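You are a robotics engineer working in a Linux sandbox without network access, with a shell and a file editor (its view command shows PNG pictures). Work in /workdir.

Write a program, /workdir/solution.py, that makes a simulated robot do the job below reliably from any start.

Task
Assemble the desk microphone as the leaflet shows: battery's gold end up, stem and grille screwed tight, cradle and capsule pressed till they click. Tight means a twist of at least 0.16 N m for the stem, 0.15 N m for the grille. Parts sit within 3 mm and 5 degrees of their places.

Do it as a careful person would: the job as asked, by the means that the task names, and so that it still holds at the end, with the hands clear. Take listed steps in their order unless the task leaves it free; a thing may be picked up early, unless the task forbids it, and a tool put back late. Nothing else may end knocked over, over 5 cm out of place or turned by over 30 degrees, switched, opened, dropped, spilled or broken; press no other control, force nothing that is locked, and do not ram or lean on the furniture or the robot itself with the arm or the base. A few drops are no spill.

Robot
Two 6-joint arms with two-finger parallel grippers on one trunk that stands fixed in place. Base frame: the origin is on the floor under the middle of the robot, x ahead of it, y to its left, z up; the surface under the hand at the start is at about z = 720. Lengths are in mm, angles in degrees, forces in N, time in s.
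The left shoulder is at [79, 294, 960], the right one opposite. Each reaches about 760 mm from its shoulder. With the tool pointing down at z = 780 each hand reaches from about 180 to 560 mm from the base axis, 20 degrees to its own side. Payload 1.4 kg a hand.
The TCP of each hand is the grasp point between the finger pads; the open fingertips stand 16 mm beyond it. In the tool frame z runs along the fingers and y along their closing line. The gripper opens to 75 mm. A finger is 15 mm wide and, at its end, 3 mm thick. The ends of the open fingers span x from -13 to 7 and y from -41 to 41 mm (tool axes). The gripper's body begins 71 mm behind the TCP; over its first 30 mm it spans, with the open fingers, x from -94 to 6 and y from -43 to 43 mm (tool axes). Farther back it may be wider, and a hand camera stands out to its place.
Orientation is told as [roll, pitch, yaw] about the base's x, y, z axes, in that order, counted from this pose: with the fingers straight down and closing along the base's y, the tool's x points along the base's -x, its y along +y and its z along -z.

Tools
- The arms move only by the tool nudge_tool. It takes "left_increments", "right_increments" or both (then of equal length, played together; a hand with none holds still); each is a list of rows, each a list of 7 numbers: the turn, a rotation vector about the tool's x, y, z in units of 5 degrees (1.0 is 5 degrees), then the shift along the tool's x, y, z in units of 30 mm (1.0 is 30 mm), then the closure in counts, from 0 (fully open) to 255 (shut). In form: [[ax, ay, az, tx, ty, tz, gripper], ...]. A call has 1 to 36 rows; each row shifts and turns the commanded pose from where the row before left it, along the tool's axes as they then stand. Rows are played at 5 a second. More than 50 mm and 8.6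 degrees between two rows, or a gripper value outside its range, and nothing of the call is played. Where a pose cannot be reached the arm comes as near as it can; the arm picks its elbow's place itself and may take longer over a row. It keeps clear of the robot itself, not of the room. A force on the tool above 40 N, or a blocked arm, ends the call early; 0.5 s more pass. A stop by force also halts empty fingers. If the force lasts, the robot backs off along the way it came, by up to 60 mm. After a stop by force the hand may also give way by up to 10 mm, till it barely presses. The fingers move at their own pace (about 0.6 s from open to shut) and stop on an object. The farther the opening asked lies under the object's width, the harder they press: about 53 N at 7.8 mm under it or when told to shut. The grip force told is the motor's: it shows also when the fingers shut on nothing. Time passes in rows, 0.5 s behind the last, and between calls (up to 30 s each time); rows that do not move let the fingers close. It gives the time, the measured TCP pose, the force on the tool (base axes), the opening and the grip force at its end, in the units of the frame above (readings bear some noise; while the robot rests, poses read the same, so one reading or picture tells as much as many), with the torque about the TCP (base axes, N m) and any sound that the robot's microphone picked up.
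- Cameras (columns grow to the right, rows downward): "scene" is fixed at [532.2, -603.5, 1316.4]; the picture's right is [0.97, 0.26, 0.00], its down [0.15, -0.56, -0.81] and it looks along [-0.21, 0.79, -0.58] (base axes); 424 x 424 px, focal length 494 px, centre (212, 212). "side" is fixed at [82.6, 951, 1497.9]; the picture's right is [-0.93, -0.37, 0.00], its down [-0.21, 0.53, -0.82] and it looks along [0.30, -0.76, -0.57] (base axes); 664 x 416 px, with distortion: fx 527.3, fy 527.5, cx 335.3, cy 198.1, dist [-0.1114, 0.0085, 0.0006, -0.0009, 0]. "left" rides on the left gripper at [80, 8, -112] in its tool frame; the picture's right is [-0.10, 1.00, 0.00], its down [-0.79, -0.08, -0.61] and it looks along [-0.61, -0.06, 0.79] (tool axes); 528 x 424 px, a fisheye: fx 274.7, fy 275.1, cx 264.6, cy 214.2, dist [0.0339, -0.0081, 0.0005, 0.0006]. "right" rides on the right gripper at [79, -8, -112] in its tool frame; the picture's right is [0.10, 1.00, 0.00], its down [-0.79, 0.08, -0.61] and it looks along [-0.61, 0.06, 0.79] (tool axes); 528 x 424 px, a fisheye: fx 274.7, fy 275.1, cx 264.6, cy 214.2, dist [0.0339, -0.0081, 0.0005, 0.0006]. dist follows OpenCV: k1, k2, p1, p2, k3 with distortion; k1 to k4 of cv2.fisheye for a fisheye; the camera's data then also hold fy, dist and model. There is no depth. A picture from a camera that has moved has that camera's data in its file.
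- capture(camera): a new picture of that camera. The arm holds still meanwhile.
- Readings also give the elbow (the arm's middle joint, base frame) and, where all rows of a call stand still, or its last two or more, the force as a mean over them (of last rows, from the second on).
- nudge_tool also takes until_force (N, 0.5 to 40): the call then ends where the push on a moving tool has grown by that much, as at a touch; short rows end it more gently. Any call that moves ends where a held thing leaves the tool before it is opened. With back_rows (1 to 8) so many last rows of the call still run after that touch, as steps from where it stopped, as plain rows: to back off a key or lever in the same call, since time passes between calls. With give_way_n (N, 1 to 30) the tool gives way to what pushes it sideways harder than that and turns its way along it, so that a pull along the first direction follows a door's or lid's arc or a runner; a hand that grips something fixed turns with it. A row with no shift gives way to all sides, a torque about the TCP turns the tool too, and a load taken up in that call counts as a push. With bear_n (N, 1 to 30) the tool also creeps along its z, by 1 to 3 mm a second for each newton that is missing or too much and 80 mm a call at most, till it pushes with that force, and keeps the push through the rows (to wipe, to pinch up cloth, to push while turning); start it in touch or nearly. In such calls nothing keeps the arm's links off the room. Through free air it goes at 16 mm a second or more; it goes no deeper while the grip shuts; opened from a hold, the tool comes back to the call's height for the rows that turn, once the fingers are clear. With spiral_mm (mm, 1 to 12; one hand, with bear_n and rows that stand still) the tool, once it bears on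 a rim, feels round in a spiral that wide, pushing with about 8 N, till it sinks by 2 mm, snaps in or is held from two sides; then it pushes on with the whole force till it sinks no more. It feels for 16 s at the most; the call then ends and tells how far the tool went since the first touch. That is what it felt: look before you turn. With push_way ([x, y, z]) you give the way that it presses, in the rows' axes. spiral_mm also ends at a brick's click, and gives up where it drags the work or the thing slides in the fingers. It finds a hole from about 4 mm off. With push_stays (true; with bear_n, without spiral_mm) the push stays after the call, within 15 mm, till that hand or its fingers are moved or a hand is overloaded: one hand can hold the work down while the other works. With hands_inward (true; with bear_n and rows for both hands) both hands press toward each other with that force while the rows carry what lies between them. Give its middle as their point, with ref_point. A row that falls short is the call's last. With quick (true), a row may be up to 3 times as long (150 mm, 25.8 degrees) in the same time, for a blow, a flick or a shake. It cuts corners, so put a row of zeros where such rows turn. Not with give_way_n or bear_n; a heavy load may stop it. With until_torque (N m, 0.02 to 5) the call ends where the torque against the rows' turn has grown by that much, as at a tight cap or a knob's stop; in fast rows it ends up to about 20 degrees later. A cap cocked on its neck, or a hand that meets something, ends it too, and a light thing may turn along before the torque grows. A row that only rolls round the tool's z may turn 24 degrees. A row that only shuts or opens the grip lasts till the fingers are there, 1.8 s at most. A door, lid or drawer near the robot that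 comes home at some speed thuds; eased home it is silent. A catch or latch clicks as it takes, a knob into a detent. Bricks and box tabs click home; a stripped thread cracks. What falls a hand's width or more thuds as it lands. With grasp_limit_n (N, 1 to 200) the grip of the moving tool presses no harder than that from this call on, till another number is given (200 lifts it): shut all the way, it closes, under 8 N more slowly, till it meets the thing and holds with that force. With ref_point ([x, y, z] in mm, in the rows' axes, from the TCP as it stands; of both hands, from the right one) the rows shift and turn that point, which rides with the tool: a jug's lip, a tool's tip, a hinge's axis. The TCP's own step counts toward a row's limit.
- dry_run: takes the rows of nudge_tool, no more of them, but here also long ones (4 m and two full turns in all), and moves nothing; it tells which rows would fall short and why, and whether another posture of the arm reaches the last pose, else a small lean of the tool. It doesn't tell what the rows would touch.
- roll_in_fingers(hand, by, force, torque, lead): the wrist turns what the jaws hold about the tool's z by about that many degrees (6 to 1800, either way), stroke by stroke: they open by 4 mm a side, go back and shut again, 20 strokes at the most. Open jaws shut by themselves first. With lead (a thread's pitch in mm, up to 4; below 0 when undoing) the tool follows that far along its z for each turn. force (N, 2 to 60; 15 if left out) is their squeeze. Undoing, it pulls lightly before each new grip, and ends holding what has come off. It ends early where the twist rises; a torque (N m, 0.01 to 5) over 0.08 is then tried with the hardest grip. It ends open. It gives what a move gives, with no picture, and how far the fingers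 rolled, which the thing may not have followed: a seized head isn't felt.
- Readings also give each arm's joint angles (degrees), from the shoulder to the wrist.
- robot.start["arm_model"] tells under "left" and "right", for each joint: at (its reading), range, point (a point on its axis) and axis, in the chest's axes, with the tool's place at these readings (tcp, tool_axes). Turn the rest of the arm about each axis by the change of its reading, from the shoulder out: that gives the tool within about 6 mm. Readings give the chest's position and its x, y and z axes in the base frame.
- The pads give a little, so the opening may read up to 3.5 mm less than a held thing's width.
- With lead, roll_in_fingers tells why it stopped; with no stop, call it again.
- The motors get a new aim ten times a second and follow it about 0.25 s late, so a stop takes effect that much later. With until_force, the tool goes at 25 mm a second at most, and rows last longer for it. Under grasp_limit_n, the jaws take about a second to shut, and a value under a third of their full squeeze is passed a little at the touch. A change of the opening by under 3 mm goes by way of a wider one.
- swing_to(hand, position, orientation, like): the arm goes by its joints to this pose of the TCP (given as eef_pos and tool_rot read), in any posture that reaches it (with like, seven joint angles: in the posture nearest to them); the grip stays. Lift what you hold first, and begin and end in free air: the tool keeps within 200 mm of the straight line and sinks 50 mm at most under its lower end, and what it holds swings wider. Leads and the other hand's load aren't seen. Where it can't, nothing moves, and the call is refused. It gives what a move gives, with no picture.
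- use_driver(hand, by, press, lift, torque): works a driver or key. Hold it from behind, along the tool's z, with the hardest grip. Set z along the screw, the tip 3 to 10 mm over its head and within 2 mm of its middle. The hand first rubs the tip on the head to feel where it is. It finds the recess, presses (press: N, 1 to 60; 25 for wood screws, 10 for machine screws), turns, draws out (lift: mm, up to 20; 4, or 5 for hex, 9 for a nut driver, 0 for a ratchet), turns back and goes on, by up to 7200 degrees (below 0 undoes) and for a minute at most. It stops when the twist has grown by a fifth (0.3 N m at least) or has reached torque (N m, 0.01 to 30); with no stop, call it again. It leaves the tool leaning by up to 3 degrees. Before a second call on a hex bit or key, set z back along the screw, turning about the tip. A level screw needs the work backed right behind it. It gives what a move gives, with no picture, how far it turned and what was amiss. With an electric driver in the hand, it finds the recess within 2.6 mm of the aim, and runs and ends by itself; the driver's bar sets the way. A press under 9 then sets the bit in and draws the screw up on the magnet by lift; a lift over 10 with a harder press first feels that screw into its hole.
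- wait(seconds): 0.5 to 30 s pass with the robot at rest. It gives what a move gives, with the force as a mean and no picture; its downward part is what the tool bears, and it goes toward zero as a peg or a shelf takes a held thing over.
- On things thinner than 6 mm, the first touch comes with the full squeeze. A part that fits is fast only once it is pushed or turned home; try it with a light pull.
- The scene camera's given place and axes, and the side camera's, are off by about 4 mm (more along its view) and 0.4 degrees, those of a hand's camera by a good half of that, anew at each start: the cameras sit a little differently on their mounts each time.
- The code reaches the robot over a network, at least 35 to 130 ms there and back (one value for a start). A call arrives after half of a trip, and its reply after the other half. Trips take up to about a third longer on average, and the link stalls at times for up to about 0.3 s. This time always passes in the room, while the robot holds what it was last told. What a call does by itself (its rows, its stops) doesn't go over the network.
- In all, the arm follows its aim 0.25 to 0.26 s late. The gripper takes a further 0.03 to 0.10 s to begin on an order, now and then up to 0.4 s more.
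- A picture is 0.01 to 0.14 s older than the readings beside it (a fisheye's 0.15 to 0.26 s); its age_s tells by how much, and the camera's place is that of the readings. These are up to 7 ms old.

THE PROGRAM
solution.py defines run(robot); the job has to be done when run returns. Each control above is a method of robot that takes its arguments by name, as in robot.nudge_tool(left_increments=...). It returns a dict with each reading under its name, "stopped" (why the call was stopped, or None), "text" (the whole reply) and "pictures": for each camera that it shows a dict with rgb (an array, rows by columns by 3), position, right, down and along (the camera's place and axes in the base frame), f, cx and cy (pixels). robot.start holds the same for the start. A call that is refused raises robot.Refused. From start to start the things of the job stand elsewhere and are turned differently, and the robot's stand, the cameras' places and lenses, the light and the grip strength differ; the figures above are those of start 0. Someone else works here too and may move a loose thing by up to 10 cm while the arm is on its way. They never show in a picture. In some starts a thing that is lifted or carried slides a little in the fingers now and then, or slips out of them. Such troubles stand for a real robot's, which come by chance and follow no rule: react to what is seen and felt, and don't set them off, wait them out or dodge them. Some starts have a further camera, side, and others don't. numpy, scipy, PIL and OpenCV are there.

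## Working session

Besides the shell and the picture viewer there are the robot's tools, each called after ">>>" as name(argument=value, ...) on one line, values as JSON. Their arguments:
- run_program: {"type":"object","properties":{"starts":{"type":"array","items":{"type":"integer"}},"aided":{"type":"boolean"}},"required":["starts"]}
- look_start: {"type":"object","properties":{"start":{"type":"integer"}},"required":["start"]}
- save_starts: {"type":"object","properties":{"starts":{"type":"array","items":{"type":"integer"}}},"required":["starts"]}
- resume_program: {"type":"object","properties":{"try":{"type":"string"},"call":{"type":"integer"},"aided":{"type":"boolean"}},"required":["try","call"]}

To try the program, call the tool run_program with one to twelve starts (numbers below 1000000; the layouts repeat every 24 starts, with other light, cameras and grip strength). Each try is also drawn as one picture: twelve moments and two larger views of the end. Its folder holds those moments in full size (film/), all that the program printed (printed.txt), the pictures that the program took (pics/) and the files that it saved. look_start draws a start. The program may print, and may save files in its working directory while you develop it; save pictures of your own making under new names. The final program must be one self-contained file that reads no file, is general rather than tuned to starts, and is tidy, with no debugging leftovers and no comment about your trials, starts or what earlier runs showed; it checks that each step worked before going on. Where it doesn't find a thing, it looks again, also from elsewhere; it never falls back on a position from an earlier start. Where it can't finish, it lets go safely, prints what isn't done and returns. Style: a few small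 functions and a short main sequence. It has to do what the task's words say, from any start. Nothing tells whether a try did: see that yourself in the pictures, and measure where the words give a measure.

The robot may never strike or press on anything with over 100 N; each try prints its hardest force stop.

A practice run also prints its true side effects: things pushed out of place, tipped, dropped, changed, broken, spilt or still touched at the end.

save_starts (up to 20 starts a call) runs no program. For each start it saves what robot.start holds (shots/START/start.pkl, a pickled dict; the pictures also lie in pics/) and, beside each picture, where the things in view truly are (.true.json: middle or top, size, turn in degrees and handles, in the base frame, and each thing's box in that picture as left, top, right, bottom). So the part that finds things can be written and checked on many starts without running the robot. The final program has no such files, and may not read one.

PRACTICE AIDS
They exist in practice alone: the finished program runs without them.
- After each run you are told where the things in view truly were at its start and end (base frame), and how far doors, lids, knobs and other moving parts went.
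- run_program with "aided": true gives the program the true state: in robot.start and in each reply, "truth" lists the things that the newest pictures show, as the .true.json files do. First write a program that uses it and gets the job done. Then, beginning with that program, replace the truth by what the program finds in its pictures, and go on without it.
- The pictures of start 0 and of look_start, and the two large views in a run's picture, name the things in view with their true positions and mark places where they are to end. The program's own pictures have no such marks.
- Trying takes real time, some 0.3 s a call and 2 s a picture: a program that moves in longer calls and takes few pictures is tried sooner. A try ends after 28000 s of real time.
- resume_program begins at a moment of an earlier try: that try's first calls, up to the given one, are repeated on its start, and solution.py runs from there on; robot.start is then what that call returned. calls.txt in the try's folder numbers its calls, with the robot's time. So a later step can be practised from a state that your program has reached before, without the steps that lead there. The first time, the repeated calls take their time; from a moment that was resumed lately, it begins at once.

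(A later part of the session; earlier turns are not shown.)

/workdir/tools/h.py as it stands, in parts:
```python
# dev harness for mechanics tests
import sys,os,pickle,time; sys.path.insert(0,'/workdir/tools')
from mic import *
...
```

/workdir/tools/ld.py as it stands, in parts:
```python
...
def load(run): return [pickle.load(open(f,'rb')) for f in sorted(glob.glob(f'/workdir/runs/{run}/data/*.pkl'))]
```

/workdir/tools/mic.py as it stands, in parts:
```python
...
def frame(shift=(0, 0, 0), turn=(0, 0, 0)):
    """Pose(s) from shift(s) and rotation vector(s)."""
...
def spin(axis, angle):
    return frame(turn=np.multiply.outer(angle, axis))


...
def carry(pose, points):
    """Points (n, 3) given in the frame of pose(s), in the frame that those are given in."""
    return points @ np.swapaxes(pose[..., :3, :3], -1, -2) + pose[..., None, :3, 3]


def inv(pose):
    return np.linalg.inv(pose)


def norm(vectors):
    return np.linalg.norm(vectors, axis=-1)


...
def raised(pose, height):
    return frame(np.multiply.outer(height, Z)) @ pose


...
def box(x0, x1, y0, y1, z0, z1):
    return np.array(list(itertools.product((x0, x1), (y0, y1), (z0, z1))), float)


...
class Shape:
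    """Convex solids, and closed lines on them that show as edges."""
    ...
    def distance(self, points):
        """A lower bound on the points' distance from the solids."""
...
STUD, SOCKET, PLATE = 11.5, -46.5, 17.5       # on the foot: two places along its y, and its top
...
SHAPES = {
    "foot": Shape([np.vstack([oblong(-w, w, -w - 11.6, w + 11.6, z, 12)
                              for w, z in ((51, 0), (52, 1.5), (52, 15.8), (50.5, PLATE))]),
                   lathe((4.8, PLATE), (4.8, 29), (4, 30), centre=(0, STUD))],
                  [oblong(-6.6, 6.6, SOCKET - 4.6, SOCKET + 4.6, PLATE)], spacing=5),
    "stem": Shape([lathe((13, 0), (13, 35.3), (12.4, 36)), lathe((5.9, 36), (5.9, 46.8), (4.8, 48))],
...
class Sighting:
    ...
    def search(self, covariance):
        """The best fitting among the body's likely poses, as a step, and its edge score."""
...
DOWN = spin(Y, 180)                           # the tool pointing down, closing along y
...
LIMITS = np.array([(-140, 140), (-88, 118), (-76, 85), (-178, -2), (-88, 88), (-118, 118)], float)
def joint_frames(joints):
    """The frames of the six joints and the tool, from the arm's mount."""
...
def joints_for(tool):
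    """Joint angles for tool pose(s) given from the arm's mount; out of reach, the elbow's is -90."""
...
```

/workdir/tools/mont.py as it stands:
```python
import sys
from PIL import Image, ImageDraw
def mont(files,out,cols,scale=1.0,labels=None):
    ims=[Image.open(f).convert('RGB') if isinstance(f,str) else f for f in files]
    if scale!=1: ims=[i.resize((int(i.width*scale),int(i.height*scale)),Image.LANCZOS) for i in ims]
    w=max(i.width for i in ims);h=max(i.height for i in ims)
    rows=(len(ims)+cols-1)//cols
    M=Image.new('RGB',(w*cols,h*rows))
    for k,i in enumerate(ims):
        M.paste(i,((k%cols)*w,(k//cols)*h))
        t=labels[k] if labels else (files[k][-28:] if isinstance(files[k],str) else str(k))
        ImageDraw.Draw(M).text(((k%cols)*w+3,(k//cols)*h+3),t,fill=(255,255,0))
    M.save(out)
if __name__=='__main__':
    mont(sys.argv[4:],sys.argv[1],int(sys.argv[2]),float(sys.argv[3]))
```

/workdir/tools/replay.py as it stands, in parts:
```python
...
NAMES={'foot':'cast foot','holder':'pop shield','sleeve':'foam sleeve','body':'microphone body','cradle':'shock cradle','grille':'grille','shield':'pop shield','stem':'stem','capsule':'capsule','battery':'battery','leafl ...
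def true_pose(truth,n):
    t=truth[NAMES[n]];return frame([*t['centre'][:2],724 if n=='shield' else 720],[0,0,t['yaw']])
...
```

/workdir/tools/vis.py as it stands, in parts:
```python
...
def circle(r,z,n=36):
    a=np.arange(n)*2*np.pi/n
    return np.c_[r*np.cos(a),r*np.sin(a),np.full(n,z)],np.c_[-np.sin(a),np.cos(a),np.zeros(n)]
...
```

>>> resume_program(try="010_start23", call=117, aided=true)

```text
start 23: the program ran to its end; ended at 202 s after 33 calls; force stops 0; side effects: mic stem is still touched; picture: runs/011_start23/film.png
truly, at the start (base frame, mm): cast foot middle [367.0, 3.0, 735.0], turned 83.0 degrees; microphone body middle [319.0, 124.0, 755.0], turned -130.0 degrees; battery middle [298.0, -140.0, 745.0], turned -166.0 degrees; foam sleeve middle [250.0, -46.0, 736.0], turned 147.0 degrees; pop shield middle [400.0, 141.0, 812.0], turned -90.0 degrees; stem middle [253.0, -109.0, 744.0], turned -69.0 degrees; shock cradle middle [342.0, 223.0, 740.0], turned -11.0 degrees; capsule middle [478.0, 34.0, 736.0], turned 166.0 degrees; grille middle [370.0, -128.0, 743.0], turned 128.0 degrees; link plug middle [410.0, 315.0, 740.0], turned -90.0 degrees; leaflet middle [572.0, -52.0, 867.0], turned -91.0 degrees; camera bracket middle [300.0, 377.0, 725.0], turned -94.0 degrees; lock pin middle [414.0, 380.0, 727.0], turned -90.0 degrees; lock pin middle [414.0, 435.0, 727.0], turned -90.0 degrees; thumb nut middle [261.0, 510.0, 733.0], turned -90.0 degrees
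truly, at the end (base frame, mm): cast foot middle [368.0, 3.0, 735.0], turned 84.0 degrees; microphone body middle [319.0, 124.0, 755.0], turned -130.0 degrees; battery middle [298.0, -140.0, 745.0], turned -166.0 degrees; foam sleeve middle [250.0, -46.0, 736.0], turned 147.0 degrees; pop shield middle [400.0, 141.0, 812.0], turned -90.0 degrees; stem middle [357.0, 4.0, 762.0], turned -69.0 degrees; shock cradle middle [342.0, 223.0, 740.0], turned -11.0 degrees; capsule middle [478.0, 34.0, 736.0], turned 166.0 degrees; grille middle [370.0, -128.0, 743.0], turned 128.0 degrees; leaflet middle [572.0, -52.0, 867.0], turned -91.0 degrees; camera bracket middle [300.0, 377.0, 725.0], turned -94.0 degrees; thumb nut middle [261.0, 510.0, 733.0], turned -90.0 degrees; lock pin middle [414.0, 380.0, 727.0], turned -90.0 degrees; link plug middle [410.0, 315.0, 740.0], turned -90.0 degrees; lock pin middle [414.0, 435.0, 727.0], turned -90.0 degrees; leaflet middle [569.0, 560.0, 867.0], turned -90.0 degrees
18.2 0.27 1.8 53.0 -61.0 ([368.0, 3.0, 735.0], 84.0, 0) []
15.9 0.29 4.8 52.7 -63.0 ([368.0, 3.0, 735.0], 84.0, 0) []
13.0 0.42 6.4 53.8 -66.0 ([368.0, 3.0, 735.0], 84.0, 0) []
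10.1 0.31 10.1 53.3 -69.0 ([368.0, 3.0, 735.0], 84.0, 0) []
7.6 0.45 10.5 53.3 -69.0 ([368.0, 3.0, 735.0], 84.0, 0) []
5.8 0.49 14.9 53.3 -69.0 ([368.0, 3.0, 735.0], 84.0, 0) []
3.7 0.77 13.9 53.8 -69.0 ([368.0, 3.0, 735.0], 84.0, 0) []
-0.2 0.66 15.2 54.2 -69.0 ([368.0, 3.0, 735.0], 84.0, 0) []
-3.2 0.54 17.4 54.2 -69.0 ([368.0, 3.0, 735.0], 84.0, 0) []
-7.0 0.53 16.6 53.3 -69.0 ([368.0, 3.0, 735.0], 84.0, 0) []
-10.4 0.47 18.8 53.2 -69.0 ([368.0, 3.0, 735.0], 84.0, 0) []
-13.1 0.46 18.8 52.9 -69.0 ([368.0, 3.0, 735.0], 84.0, 0) []
-15.3 0.61 19.8 52.7 -69.0 ([368.0, 3.0, 735.0], 84.0, 0) []
-17.6 0.69 21.1 53.0 -69.0 ([368.0, 3.0, 735.0], 84.0, 0) []
-20.2 0.74 20.2 53.7 -69.0 ([368.0, 3.0, 735.0], 84.0, 0) []
-22.7 0.7 20.9 54.0 -69.0 ([368.0, 3.0, 735.0], 84.0, 0) []
```

View /workdir/view/a.png

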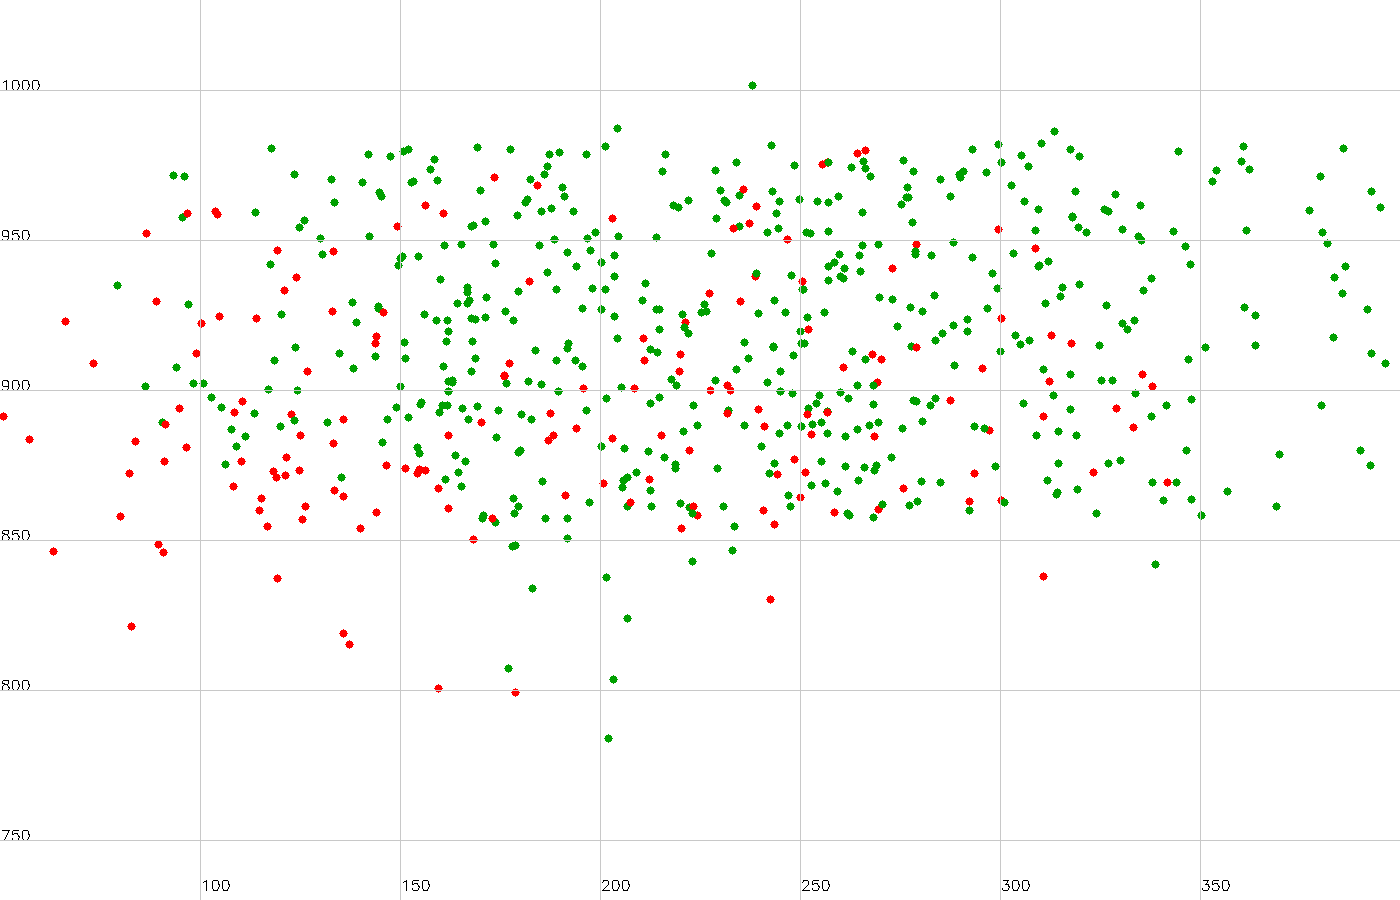

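```bash
cd /workdir; cat > tools/t11.py <<'EOF'
import sys; sys.path.insert(0,'/workdir/tools')
from h import *
import collections,re
D=pickle.load(open('view/dry.pkl','rb'))
rows=[]
for side,g,j,t in D:
    bad='body' in t
    if 'other arm' in t: continue
    m=re.search(r'short by ([\d.]+)',t)
    cam=carry(g,np.array([[92,0,-122.]]))[0]
    sg=1 if side=='left' else -1
    rows.append((bad,cam[0],cam[1]*sg,cam[2],g[0,3],g[1,3]*sg,g[2,3],*j,float(m.group(1)) if m else 0))
r=np.array(rows)
def plot(a,b,ax):
    im=np.full((450,630,3),255,np.uint8)
    x,y=r[:,a],r[:,b]
    for k in range(len(r)):
        cv2.circle(im,(int(30+(x[k]-x.min())/np.ptp(x)*580),int(420-(y[k]-y.min())/np.ptp(y)*400)),3,(0,0,255) if r[k,0] else (0,160,0),-1)
    cv2.putText(im,f'{ax} x {x.min():.0f}..{x.max():.0f} y {y.min():.0f}..{y.max():.0f}',(5,445),0,.5,(0,0,0));return im
cv2.imwrite('view/a.png',np.vstack([np.hstack([plot(4,5,'tcp x,y'),plot(4,6,'tcp x,z'),plot(9,10,'j3,j4')]),np.hstack([plot(8,9,'j2,j3'),plot(12,10,'j6,j4'),plot(7,8,'j1,j2')])]))
print([d[3] for d in D if 'body' in d[3]][:2])
EOF
python tools/t11.py
```

```text
["right hand would fall short: row 1 (row 1: the arm would meet the robot's body; short by 6.0 mm and 1.0 degrees; no clear posture reaches the last pose from here; it does with the tool turned by [-10.0, 11.0, -1.0] degrees about the base axes)", "left hand would fall short: row 1 (row 1: the arm would meet the robot's body; short by 16.0 mm and 5.0 degrees; no clear posture reaches the last pose from here)"]
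```

View /workdir/view/a.png

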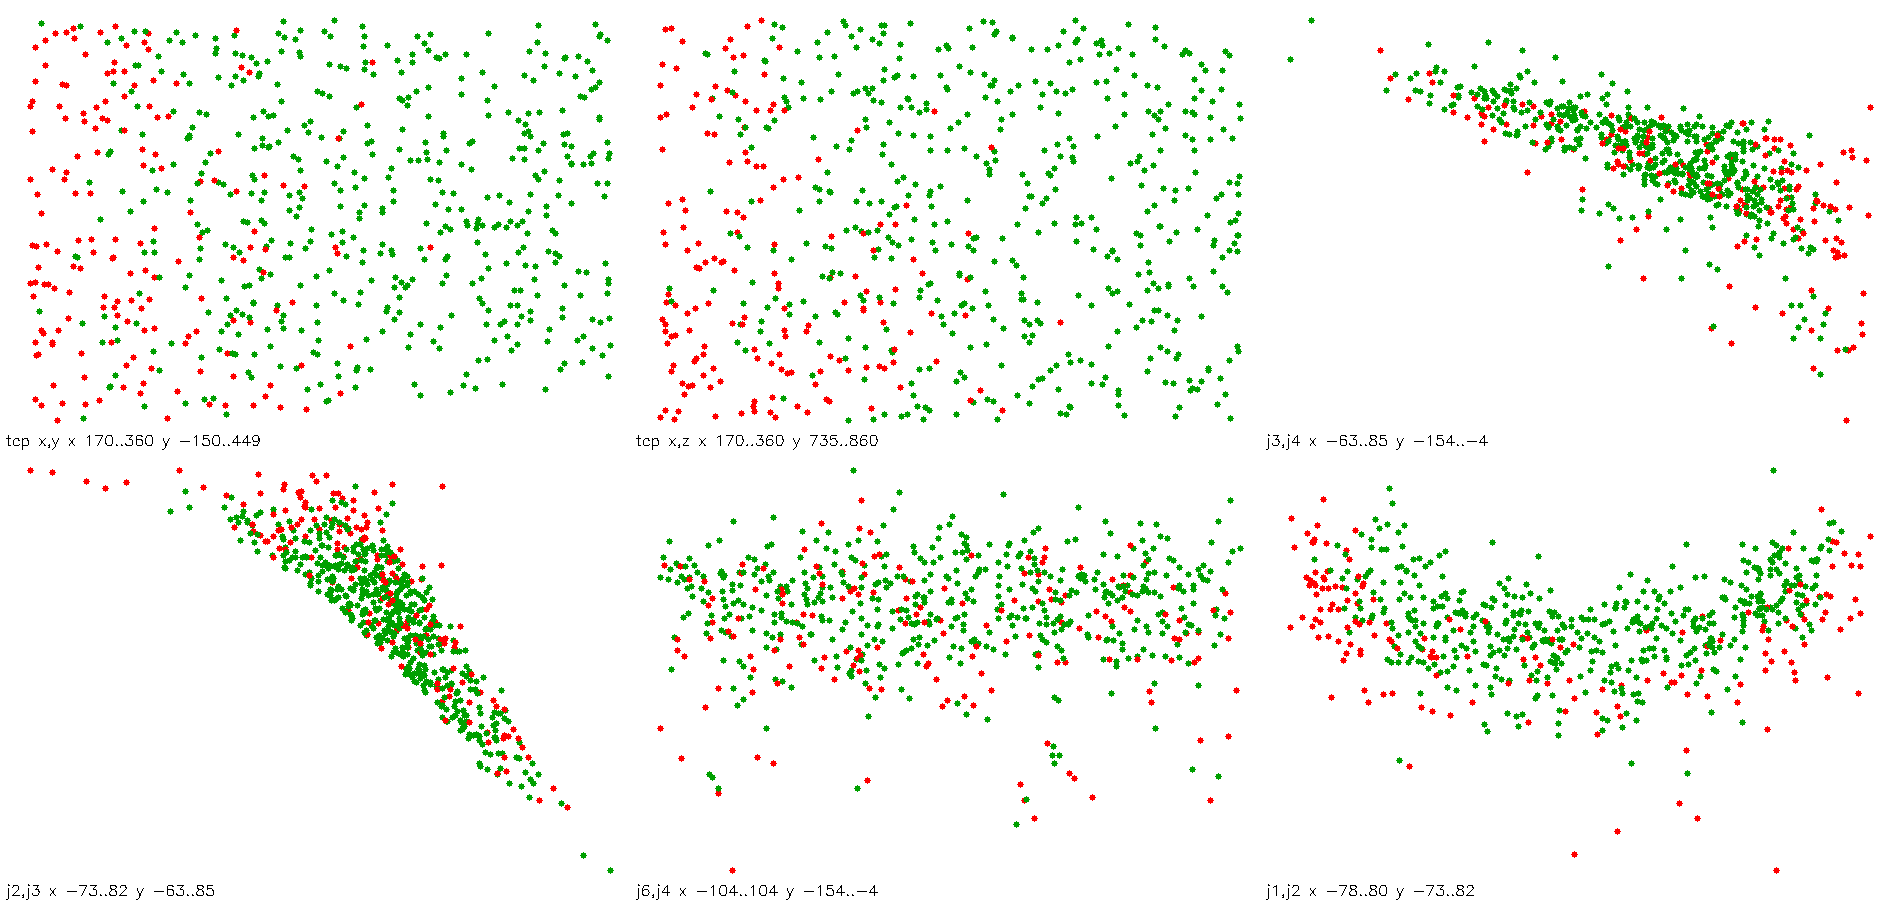

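```bash
cd /workdir; cat > tools/t12.py <<'EOF'
import sys; sys.path.insert(0,'/workdir/tools')
from h import *
import re
def beads(start,end,radius):
    start,end=np.array(start,float),np.array(end,float)
    return [[*p,radius] for p in np.linspace(start,end,int(norm(end-start)/(1.2*radius))+2)]
def fb(side,width):
    out=[]
    for z,x0,x1,r in((13,-6,3,2.5),(8,-9,3,3),(2,-13,3,3.5),(-6,-18,3,4),(-15,-24,3,5),(-27,-30,1,7),(-41,-38,-1,10),(-58,-82,-2,13)):
        out+=beads((x0,side*(width/2+r*.7),z),(x1,side*(width/2+r*.7),z),r)
    return out
def hand(width):
    out=fb(1,width)+fb(-1,width)
    for y in(-27,0,27): out+=beads((-77,y,-85),(-11,y,-85),20)
    out+=beads((-44,0,-100),(-44,0,-170),33)+beads((0,0,-122),(70,0,-122),10)+[[92,0,-122,28]]
    return np.array(out)
if __name__=='__main__':
    D=pickle.load(open('view/dry.pkl','rb'));Hs=hand(75);print(len(Hs))
    PT=[];B=[];I=[]
    for side,g,j,t in D:
        if 'other arm' in t: continue
        sg=1 if side=='left' else -1
        fr=frame([60,300*sg,960])@joint_frames(j)
        p=np.vstack([carry(g,Hs[:,:3]),carry(fr[4],np.array([[55,0,0.],[0,0,0]])),fr[3,:3,3]])
        PT.append(p);B.append('body' in t);I.append((side,g[:3,3],j,t))
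    Rr=np.r_[Hs[:,3],32,32,36];PT=np.array(PT);B=np.array(B)
    best=[]
    for xf in range(110,200,5):
        for zt in range(840,920,5):
            for zb in (700,780,810,830):
                d=np.hypot(np.maximum(PT[...,0]-xf,0),np.maximum(0,np.maximum(PT[...,2]-zt,zb-PT[...,2])))-Rr
                c=d.min(1); best.append((((c<0)!=B).sum(),xf,zt,zb))
    best.sort();print(best[:6])
    _,xf,zt,zb=best[0]
    d=np.hypot(np.maximum(PT[...,0]-xf,0),np.maximum(0,np.maximum(PT[...,2]-zt,zb-PT[...,2])))-Rr;c=d.min(1)
    for k in np.argsort(c):
        if (c[k]<0)!=B[k] and abs(c[k])>3: print(B[k],'%.0f'%c[k],d[k].argmin(),I[k][0],I[k][1].round(),I[k][2].round(),re.findall(r'short by [^;]*',I[k][3])[:1])
EOF
python tools/t12.py
```

```text
111
[(np.int64(42), 155, 850, 700), (np.int64(42), 155, 850, 780), (np.int64(42), 160, 850, 700), (np.int64(42), 160, 850, 780), (np.int64(43), 155, 850, 810), (np.int64(43), 160, 850, 810)]
False -13 86 right [ 174. -445.  772.] [-50.  13.  55. -68.  -0.   8.] []
False -11 110 right [ 257. -245.  735.] [ 17.  25.  51. -76.  -0.   4.] []
False -10 110 left [249. 119. 736.] [-42.  32.  37. -69.  -0.  10.] []
False -8 110 right [ 313. -398.  795.] [ -13.    2.   70. -107.   -5.   37.] []
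False -7 110 left [253. 403. 746.] [ 21.  22.  51. -74.   0. -41.] []
False -7 110 left [220. 415. 749.] [ 26.  18.  57. -75.  -0. -48.] []
False -7 110 left [305. 276. 820.] [ -5. -12.  69. -91.  -0.   3.] []
False -6 110 right [ 259. -168.  751.] [  42.   14.   79. -127.   -5.   28.] []
False -5 110 left [318. 141. 788.] [ -24.   10.   65. -111.   -5.   40.] []
False -4 110 left [287.  19. 796.] [-49.  18.  46. -97.  -1.  14.] []
False -3 110 left [255. 164. 751.] [-28.  24.  45. -70.  -0.  39.] []
True 4 36 left [203.  69. 804.] [-49.  12.  45. -57.  -0. 100.] ['short by 16.0 mm and 3.0 degrees']
True 5 64 left [203.  29. 860.] [-67.  -7.  56. -86.   3. -24.] ['short by 16.0 mm and 6.0 degrees']
True 6 110 right [ 205. -351.  843.] [ -1. -68.  84. -56. -12.  19.] ['short by 90.0 mm and 20.0 degrees']
True 6 76 left [222. -25. 816.] [-68.  36.   6. -42.  -0. -38.] ['short by 17.0 mm and 6.0 degrees']
True 6 54 left [199.  28. 858.] [-70.  17.  24. -41.  -0. -66.] ['short by 17.0 mm and 8.0 degrees']
True 6 81 left [253. 201. 785.] [-38.   9.  55. -64.  -0. -79.] ['short by 7.0 mm and 5.0 degrees']
True 7 81 left [226. 207. 779.] [-40.   9.  58. -67.  -0. -54.] ['short by 5.0 mm and 2.0 degrees']
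True 8 110 left [ 252. -131.  762.] [-60.  40.  21. -86.  -3. 103.] ['short by 8.0 mm and 1.0 degrees']
True 10 81 left [237. -84. 770.] [-68.  53. -14. -39.  -0. -31.] ['short by 7.0 mm and 2.0 degrees']
True 11 71 left [211. -13. 832.] [-71.  24.  21. -45.  -0. -93.] ['short by 19.0 mm and 10.0 degrees']
True 11 81 left [271. 100. 779.] [-52.  22.  39. -61.  -0. -85.] ['short by 7.0 mm and 4.0 degrees']
True 13 110 right [ 193. -251.  838.] [ 11. -58.  81. -55.   5. -10.] ['short by 74.0 mm and 15.0 degrees']
True 18 76 left [235. -50. 825.] [-70.  36.   4. -39.  -0. -74.] ['short by 8.0 mm and 3.0 degrees']
True 24 43 left [192. 318. 800.] [  7.  -4.  64. -60.  -0.  -3.] ['short by 60.0 mm and 1.0 degrees']
True 26 26 left [195. 328. 836.] [ 11. -10.  58. -48.  -0.  -2.] ['short by 47.0 mm and 3.0 degrees']
True 40 87 left [216. 306. 811.] [ -1.  -7.  62. -61.   0.  -9.] ['short by 33.0 mm and 2.0 degrees']
```

```bash
cd /workdir; cat > tools/t13.py <<'EOF'
import sys; sys.path.insert(0,'/workdir/tools')
from h import *
from t12 import hand,beads
import json,glob
def layout(s):
    th={};other=[]
    for f in glob.glob(f'/workdir/shots/{s}/pics/*.true.json'):
        for t in json.load(open(f))['things']:
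            if t['name']=='leaflet' and t['name'] in th and t['centre']!=th['leaflet']['centre']:
                a,b=sorted([t,th['leaflet']],key=lambda t:t['centre'][1]);th['leaflet']=a;th['leaflet2']=b
            else: th[t['name']]=t
    return th
WR=np.array([[55,0,0,32],[0,0,0,32],[0,0,74,36]],float);FA=np.array(beads((40,0,50),(245,0,60),32))
PLAT=Shape([box(-100,163,-500,500,780,858)],outlined=False)
def clear(side,poses,width,obs):
    base=frame([60,300*side,960]);j=joints_for(inv(base)@poses);fr=base@joint_frames(j);H=hand(width)
    slack=np.minimum(j-LIMITS[:,0],LIMITS[:,1]-j).min(-1);c=np.full(len(poses),-99.);ok=slack>3
    p=np.concatenate([carry(poses[ok],H[:,:3]),carry(fr[ok,4],WR[:,:3]),carry(fr[ok,2],FA[:,:3])],1);r=np.r_[H[:,3],WR[:,3],FA[:,3]]
    g=p[...,2]-720
    for sh,po,m in obs: g=np.minimum(g,sh.distance(carry(inv(po),p))+m)
    c[ok]=(g-r).min(-1) if ok.any() else 0;return c
GR=dict(stem=(24,26,18,25),cradle=(26,54,54,25),body=(52,42,68,40),battery=(48,14,106,50),capsule=(27,26,132,20),sleeve=(24,35,139,35),grille=(32,44,128,52))
PIT=[0,10,20,30,40,50,60,-15,-30,-45];Yw=np.arange(0,360,10.)
def cands(p,pitch): return frame(p,np.outer(Yw,Z))@spin(Y,-pitch)@DOWN
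if __name__=='__main__':
  for s in range(24):
    th=layout(s);PO={n:true_pose(th,n) for n in NAMES if NAMES[n] in th}
    obs={n:(SHAPES[n],PO[n],0) for n in PO};obs['plat']=(PLAT,np.eye(4),6)
    if 'leaflet2' in th: obs['l2']=(SHAPES['leaflet'],frame([*th['leaflet2']['centre'][:2],720],[0,0,th['leaflet2']['yaw']]),0)
    stud=(PO['foot']@frame([0,STUD,0]))[:3,3];print('==',s,'stud',stud[:2].round(),'r',[int(np.hypot(stud[0]-60,stud[1]-300*k)) for k in(1,-1)])
    for n,(h,w,z,up) in GR.items():
        if n not in PO: print(n,'?');continue
        del obs[n];line=f'  {n:8s}';direct=False
        for side in(1,-1):
            a='';b=''
            for pi in PIT:
                c=cands(PO[n][:3,3]+h*Z,pi);k=np.minimum(clear(side,c,w+20,obs.values()),clear(side,c@frame([0,0,-35]),w+20,obs.values()))
                c=cands(stud+(z+h)*Z,pi);m=np.minimum(clear(side,c,w+14,obs.values()),clear(side,raised(c,up),w,obs.values()))
                f=lambda k:'.' if (k>5).sum()==0 else str(min(9,(k>5).sum())) if (k>5).sum()<12 else '#'
                a+=f(k);b+=f(m);direct|=(k>5).any()&(m>5).any()
            line+=f'  {"LR"[side<0]} {a} > {b}'
        if not direct or n in('stem','grille'): print(line,'' if direct else 'RELAY')
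    del obs['shield'];line='  shield  '
    for side in(1,-1):
      for kind in(0,90):
        a='';b=''
        for pi in PIT:
            G=np.array([frame([0,0,146 if kind else 158],[0,0,kind+k])@spin(Y,-pi)@DOWN for k in(0,180)]);w=60 if kind else 8
            c=PO['shield']@G;k=np.minimum(clear(side,c,w+14,obs.values()),clear(side,raised(c,22),w,obs.values()))
            c=PO['foot']@frame([0,SOCKET,4])@G;m=np.minimum(clear(side,c,w+14,obs.values()),clear(side,raised(c,22),w,obs.values()))
            a+=str((k>5).sum()).replace('0','.');b+=str((m>5).sum()).replace('0','.')
        line+=f'  {"LR"[side<0]}{kind} {a}>{b}'
    print(line)
EOF
time python tools/t13.py
```

```text
== 0 stud [368.  31.] r [408, 452]
  stem      L ...67..... > ######.#85  R 8####..1.. > ######.#96 
  battery   L .......... > ########98  R .......... > #######877 RELAY
  grille    L .....6.... > #######988  R 99####.87. > 9######876 
  shield    L0 2211111111>1111111.11  L90 .111111...>1111111...  R0 .....11...>1111111...  R90 .....11...>1111111211
== 1 stud [551.  91.] r [533, 627]
  stem      L 49##9..5.. > 5.#986.52.  R 1.##6..3.. > ....35.... 
  sleeve    L .......... > ..5####143  R .......... > ....199... RELAY
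  grille    L .....2.... > ...##99.33  R ...399.... > .....89... 
  shield    L0 1111111...>..11111...  L90 2111111211>....111.11  R0 ..........>..........  R90 ....111...>...1111...
== 2 stud [508.   1.] r [538, 539]
  stem      L .......... > 4.####.222  R .......... > 4.####.42. RELAY
  grille    L .......... > ...9###.21  R ######.#8. > ...9###.32 
  shield    L0 ...1111111>..11111...  L90 ..11111...>..11111.11  R0 ..........>1111111111  R90 ......1...>.111111...
== 3 stud [330.  78.] r [349, 465]
  stem      L 33396..1.. > #####9.##1  R ..397..... > #####7.#96 
  sleeve    L .......... > ######9###  R .......... > 9#####9688 RELAY
  grille    L ##999..#6. > ######9##9  R ##9987.##. > 6#####9687 
  shield    L0 2222111222>222221.222  L90 11111111..>11111..1..  R0 .....11...>.111111...  R90 ..........>2221111211
== 4 stud [358. -20.] r [436, 408]
  stem      L ..798..... > ######.#64  R 99##9..1.. > ######.##7 
  grille    L ...8#6.... > #######955  R #####9.96. > #######998 
  shield    L0 2111111111>.111111...  L90 1111111...>2211111111  R0 ...1111...>2221111221  R90 ...1111...>11111111..
== 5 stud [324.  -0.] r [399, 399]
  stem      L ##975..#9. > ####92.#7.  R ...53..... > ####93.#94 
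  grille    L .......97. > ######9#64  R .......99. > ########97 
  shield    L0 2111111221>2111111211  L90 1111111...>11111..1..  R0 ..11111...>1111111...  R90 ...1111.11>22221..22.
== 6 stud [493.  59.] r [495, 561]
  stem      L #####..##. > 9####8.651  R .......... > ..9##8.22. 
  sleeve    L .......... > 1.#####633  R .......... > ...79##.22 RELAY
  grille    L ..9##9.24. > ..#####433  R ######.##. > ...79##.22 
  shield    L0 2221111111>....111.11  L90 1111111...>...1111...  R0 ......1...>......1...  R90 ..........>....111...
== 7 stud [366. -55.] r [468, 391]
  stem      L ####5..#6. > ######.#74  R ####9..#6. > ######.### 
  grille    L .....3.... > 5######665  R ######.##. > ########99 
  shield    L0 2111111111>..11111111  L90 1111111...>..11111...  R0 ...1111...>1111111...  R90 ...1111...>1111111...
== 8 stud [502.  92.] r [488, 590]
  stem      L 33332..3.. > #####5.972  R .......... > ...775..1. 
  capsule   L .......... > 6######674  R .......... > ....99#..2 RELAY
  grille    L ....52.... > ..#####444  R ....89.... > ....89#..2 
  shield    L0 1111111...>.111111...  L90 2111111211>2211111111  R0 ..........>..........  R90 ....111...>..11111...
== 9 stud [446. -86.] r [545, 441]
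  stem      L #####..97. > 1.9#95.21.  R .......... > ####96.762 
  battery   L .......... > ...9999.11  R .......... > #######986 RELAY
  grille    L ####98.87. > ...9999.11  R ####98.##. > #######876 
  shield    L0 .111111111>...1111...  L90 .111111...>......1..1  R0 ..11111...>..........  R90 ..11111...>.111111...
== 10 stud [537.  49.] r [538, 590]
  stem      L #####..97. > 4.###5.3..  R ...77..... > ...761...1 
  grille    L .....1.... > ...9###132  R ..3###.23. > ....89#... 
  shield    L0 ...1111111>..11111...  L90 .111111...>..11111...  R0 ..........>....111...  R90 ..........>..........
== 11 stud [456.   2.] r [494, 497]
  stem      L #####..#9. > ######.944  R .......... > ######.744 
  grille    L .....5.... > ..#####555  R ######.#9. > ..#####455 
  shield    L0 ...1111111>.111111...  L90 ..11111...>111....1..  R0 ..........>..........  R90 ......1...>...1111...
== 12 stud [503. 141.] r [470, 625]
  stem      L #####..##. > ####96.342  R .......... > ....64.... 
  grille    L ..9##9.33. > 5######633  R ..8###.22. > .....89... 
  shield    L0 2222111211>..11111...  L90 1111111...>.111111111  R0 ..........>....111...  R90 ..........>.....11...
== 13 stud [ 368. -114.] r [515, 359]
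  stem      L ####9..##. > 9#####.774  R ####7..73. > ######.##2 
  grille    L ....83.... > ..9####245  R 665##8.86. > ########99 
  shield    L0 2111111111>...1111...  L90 1111111...>...1111111  R0 ...1111...>2221111211  R90 ...1111...>1111111...
== 14 stud [253.  18.] r [341, 372]
  stem      L .......92. > #96655.##.  R .......#4. > ##9999.##6 
  grille    L 21.....13. > ######5##1  R .....2.... > ######8#95 
  shield    L0 2111111221>11111111..  L90 11111111..>11111..111  R0 ..11111...>1111111...  R90 ...1111.11>11111.....
== 15 stud [520.  60.] r [519, 584]
  stem      L ...58...1. > 4####8.41.  R .......... > ...998..21 
  grille    L 9#####.87. > ..9####322  R ######.#9. > ....99#..2 
  shield    L0 ...1111111>.111111111  L90 .111111...>.111111...  R0 ..........>...1111...  R90 ..........>...1111...
== 16 stud [ 402. -192.] r [599, 358]
  stem      L #####..94. > ...8##....  R #####..#4. > ######.### 
  grille    L .......... > ....69#...  R ######.99. > #########9 
  shield    L0 1111111111>..........  L90 .111111...>.....11...  R0 .....11...>1111111...  R90 ....111...>1111111...
== 17 stud [556.  87.] r [539, 629]
  stem      L 1...1..... > 2.##84.21.  R .......... > ....44.... 
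  grille    L ...499.... > ...9###.12  R ######.##. > .....89... 
  shield    L0 ...1111111>....111...  L90 .111111...>....111...  R0 ..........>....111...  R90 ..........>..........
== 18 stud [420. -40.] r [494, 443]
  stem      L .......... > 9#####.652  R .......... > ######.974 RELAY
  grille    L ...776.... > ..#####422  R ###975.##. > #######988 
  shield    L0 2111111111>1111111...  L90 1111111...>1111111...  R0 ...1111...>1111111...  R90 ...1111...>1111111...
== 19 stud [478. -92.] r [572, 466]
  stem      L ####4..#6. > ...998.111  R ####8..#4. > #####6.42. 
  grille    L .......... > ...4799..1  R 99####.88. > 6######755 
  shield    L0 .111111111>...1111...  L90 .111111...>.....11.11  R0 ..11111...>2222211221  R90 ..11111...>1111111...
== 20 stud [430. 143.] r [401, 576]
  stem      L ..754..... > ######.#86  R .......... > ...9##.222 
  grille    L ....88.... > #######998  R ..6###.22. > ...199#..2 
  shield    L0 ...1111111>2221111211  L90 .111111...>.111111...  R0 ..........>....111...  R90 ..........>......1...
== 21 stud [409. -90.] r [523, 407]
  stem      L ####9..91. > 8#####.633  R ###99..##. > ######.##6 
  grille    L .....2.... > ..7####244  R ######.##. > #######988 
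  shield    L0 2111111111>.111111111  L90 1111111...>.111111...  R0 ...1111...>1111111...  R90 ...1111...>2211111211
== 22 stud [ 470. -140.] r [601, 439]
  stem      L #####..3.. > ...798....  R #####..#.. > ####98.953 
  grille    L .......... > ....799...  R ######.#9. > #######886 
  shield    L0 ...1111...>...1111...  L90 ..11111...>....111...  R0 ...1111.11>2211111211  R90 ..11111...>1111111...
== 23 stud [356.   4.] r [418, 424]
  stem      L 79996..1.. > #####9.#81  R 9#973..61. > #####9.#64 
  grille    L 6####9.64. > #######974  R ######.##. > #######998 
  shield    L0 2211111211>.111111111  L90 1111111...>.111111...  R0 ...1111...>.111111...  R90 ....111...>1111111...
real	0m33.511s
user	0m33.577s
sys	0m0.080s
```

```bash
cd /workdir; cat > tools/t14.py <<'EOF'
from t13 import *
order=list(GR)
HR=dict(stem=(20,46),cradle=(20,46),body=(40,62),battery=(25,56),capsule=(14,38),sleeve=(14,38),grille=(20,50))
rng=np.random.default_rng(0)
for s,n in [(0,'battery'),(1,'sleeve'),(2,'stem'),(3,'sleeve'),(6,'sleeve'),(8,'capsule'),(9,'battery'),(18,'stem'),(17,'stem'),(14,'stem'),(1,'grille'),(8,'sleeve')]:
    th=layout(s);PO={k:true_pose(th,k) for k in NAMES if NAMES[k] in th}
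    obs={k:(SHAPES[k],PO[k],0) for k in PO if k not in order[:order.index(n)+1]};obs['plat']=(PLAT,np.eye(4),6)
    if 'leaflet2' in th: obs['l2']=(SHAPES['leaflet'],frame([*th['leaflet2']['centre'][:2],720],[0,0,th['leaflet2']['yaw']]),0)
    print('==',s,n,PO[n][:2,3],'in shield frame',(inv(PO['shield'])@PO[n])[:2,3],'in leaflet frame',(inv(PO['leaflet'])@PO[n])[:2,3],'r',[int(np.hypot(PO[n][0,3]-60,PO[n][1,3]-300*k)) for k in(1,-1)])
    for side in(1,-1):
        N=12000;y=rng.uniform(0,360,N);p=rng.uniform(-60,80,N);h=rng.uniform(*HR[n],N);back=rng.uniform(0,10,N)
        c=frame(PO[n][:3,3]+np.outer(h,Z),np.outer(y,Z))@spin(Y,-p)@DOWN@frame(np.outer(-back*(p>30),Z))
        k=clear(side,c,GR[n][1]+12,obs.values());b=np.argsort(-k)[:2]
        for i in b:
            if k[i]>-20: print('  ','LR'[side<0],'clear %.1f yaw %.0f pitch %.0f h %.0f back %.0f'%(k[i],y[i],p[i],h[i],back[i]),'n>3:',(k>3).sum(),{o:round(float(clear(side,c[i:i+1],GR[n][1]+12,[obs[o]])[0])) for o in obs if clear(side,c[i:i+1],GR[n][1]+12,[obs[o]])[0]<min(k[i]+4,clear(side,c[i:i+1],GR[n][1]+12,[])[0]-.1)})
EOF
cd tools; time python t14.py
```

```text
== 0 battery [473. 147.] in shield frame [ -6. -27.] in leaflet frame [-121. -181.] r [440, 608]
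   L clear 13.9 yaw 346 pitch 59 h 55 back 8 n>3: 170 {}
   L clear 13.4 yaw 1 pitch 53 h 39 back 9 n>3: 170 {'shield': 13}
   R clear 17.6 yaw 348 pitch 58 h 55 back 8 n>3: 73 {'shield': 18}
   R clear 17.4 yaw 350 pitch 58 h 54 back 9 n>3: 73 {}
== 1 sleeve [730. -31.] in shield frame [379.01  43.84] in leaflet frame [ 248.19 -123.74] r [747, 721]
   R clear -1.0 yaw 30 pitch 59 h 37 back 9 n>3: 0 {}
   R clear -7.1 yaw 6 pitch 61 h 37 back 9 n>3: 0 {}Traceback (most recent call last):
  File "/workdir/tools/t14.py", line 9, in <module>
    print('==',s,n,PO[n][:2,3],'in shield frame',(inv(PO['shield'])@PO[n])[:2,3],'in leaflet frame',(inv(PO['leaflet'])@PO[n])[:2,3],'r',[int(np.hypot(PO[n][0,3]-60,PO[n][1,3]-300*k)) for k in(1,-1)])
                                                                                                         ~~^^^^^^^^^^^
KeyError: 'leaflet'

real	0m1.697s
user	0m2.222s
sys	0m0.354s
```

```bash
cd /workdir/tools; sed -i "s/,'in leaflet frame',(inv(PO\['leaflet'\])@PO\[n\])\[:2,3\]//" t14.py; python t14.py; cd ..; python tools/mont.py view/a.png 3 1.2 shots/1/pics/000_{left,right,scene}.png shots/2/pics/000_{left,right,scene}.png
```

```text
== 0 battery [473. 147.] in shield frame [ -6. -27.] r [440, 608]
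   L clear 13.9 yaw 346 pitch 59 h 55 back 8 n>3: 170 {}
   L clear 13.4 yaw 1 pitch 53 h 39 back 9 n>3: 170 {'shield': 13}
   R clear 17.6 yaw 348 pitch 58 h 55 back 8 n>3: 73 {'shield': 18}
   R clear 17.4 yaw 350 pitch 58 h 54 back 9 n>3: 73 {}
== 1 sleeve [730. -31.] in shield frame [379.01  43.84] r [747, 721]
   R clear -1.0 yaw 30 pitch 59 h 37 back 9 n>3: 0 {}
   R clear -7.1 yaw 6 pitch 61 h 37 back 9 n>3: 0 {}
== 2 stem [621. 105.] in shield frame [36. 71.] r [593, 691]
   L clear 14.3 yaw 278 pitch 46 h 41 back 4 n>3: 144 {'shield': 14}
   L clear 13.8 yaw 277 pitch 52 h 36 back 9 n>3: 144 {'shield': 14}
   R clear 6.3 yaw 56 pitch 52 h 44 back 10 n>3: 1 {'foot': 6}
   R clear 2.5 yaw 54 pitch 53 h 46 back 4 n>3: 1 {'foot': 3}
== 3 sleeve [450. 266.] in shield frame [-25.  50.] r [391, 687]
   L clear 9.4 yaw 122 pitch -34 h 37 back 9 n>3: 406 {'holder': 9}
   L clear 9.1 yaw 122 pitch -35 h 37 back 0 n>3: 406 {'holder': 9}
   R clear -5.9 yaw 84 pitch 59 h 37 back 7 n>3: 0 {'shield': -6}
   R clear -6.3 yaw 82 pitch 54 h 29 back 6 n>3: 0 {'shield': -6}
== 6 sleeve [556. 192.] in shield frame [-1. 56.] r [507, 698]
   L clear 12.8 yaw 101 pitch -33 h 38 back 5 n>3: 489 {'holder': 13, 'shield': 14}
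   L clear 12.7 yaw 99 pitch -31 h 38 back 6 n>3: 489 {'holder': 13, 'shield': 14}
   R clear -12.1 yaw 51 pitch 52 h 32 back 5 n>3: 0 {'shield': -12}
   R clear -12.7 yaw 60 pitch 53 h 37 back 9 n>3: 0 {'foot': -10, 'shield': -13}
== 8 capsule [680.  28.] in shield frame [301.93  50.2 ] r [677, 701]
   L clear 20.3 yaw 349 pitch 45 h 38 back 10 n>3: 30 {'foot': 22, 'grille': 20, 'leaflet': 21}
   L clear 13.9 yaw 324 pitch 46 h 34 back 9 n>3: 30 {'foot': 14}
   R clear 15.0 yaw 17 pitch 52 h 36 back 10 n>3: 8 {'grille': 15}
   R clear 11.1 yaw 38 pitch 54 h 37 back 9 n>3: 8 {}
== 9 battery [478.  51.] in shield frame [-10.  28.] r [486, 545]
   L clear 6.5 yaw 57 pitch -38 h 51 back 2 n>3: 95 {'shield': 7}
   L clear 6.3 yaw 88 pitch -33 h 55 back 8 n>3: 95 {'shield': 6}
   R clear 5.3 yaw 285 pitch -35 h 54 back 9 n>3: 10 {'shield': 5, 'leaflet': 8}
   R clear 4.9 yaw 281 pitch -42 h 55 back 2 n>3: 10 {'shield': 5, 'leaflet': 5}
== 18 stem [413.  81.] in shield frame [ 10. -37.] r [415, 519]
   L clear 11.5 yaw 22 pitch 52 h 43 back 7 n>3: 142 {'shield': 11, 'battery': 15}
   L clear 11.4 yaw 338 pitch 54 h 45 back 9 n>3: 142 {'shield': 15, 'battery': 11}
   R clear 14.0 yaw 14 pitch 53 h 46 back 9 n>3: 143 {'battery': 14}
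   R clear 13.4 yaw 24 pitch 55 h 46 back 4 n>3: 143 {}
== 17 stem [499. 183.] in shield frame [  8. -51.] r [454, 652]
   L clear 21.6 yaw 354 pitch 49 h 45 back 4 n>3: 902 {'cradle': 22, 'shield': 25}
   L clear 20.5 yaw 357 pitch 51 h 46 back 3 n>3: 902 {'cradle': 21}
   R clear 16.9 yaw 13 pitch 45 h 45 back 8 n>3: 158 {'cradle': 17, 'shield': 17}
   R clear 16.8 yaw 13 pitch 49 h 44 back 4 n>3: 158 {'cradle': 17}
== 14 stem [ 205. -101.] in shield frame [ 242. -145.] r [426, 246]
   L clear 29.1 yaw 9 pitch -25 h 46 back 3 n>3: 840 {}
   L clear 29.0 yaw 5 pitch -18 h 46 back 4 n>3: 840 {}
   R clear 28.9 yaw 360 pitch -17 h 46 back 5 n>3: 1099 {}
   R clear 28.8 yaw 40 pitch -27 h 46 back 10 n>3: 1099 {}
== 1 grille [631. -71.] in shield frame [337.29 -54.45] r [680, 615]
   L clear 31.3 yaw 330 pitch 46 h 46 back 9 n>3: 81 {'foot': 31}
   L clear 29.0 yaw 344 pitch 49 h 45 back 3 n>3: 81 {}
   R clear 42.8 yaw 360 pitch 45 h 50 back 10 n>3: 587 {}
   R clear 42.8 yaw 3 pitch 40 h 50 back 10 n>3: 587 {}
== 8 sleeve [674. -70.] in shield frame [366.99 -23.33] r [716, 655]
   L clear -4.2 yaw 314 pitch 59 h 37 back 7 n>3: 0 {}
   L clear -5.9 yaw 334 pitch 59 h 35 back 4 n>3: 0 {}
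   R clear 24.5 yaw 58 pitch 48 h 36 back 7 n>3: 179 {'grille': 24}
   R clear 24.1 yaw 55 pitch 46 h 31 back 9 n>3: 179 {}
```

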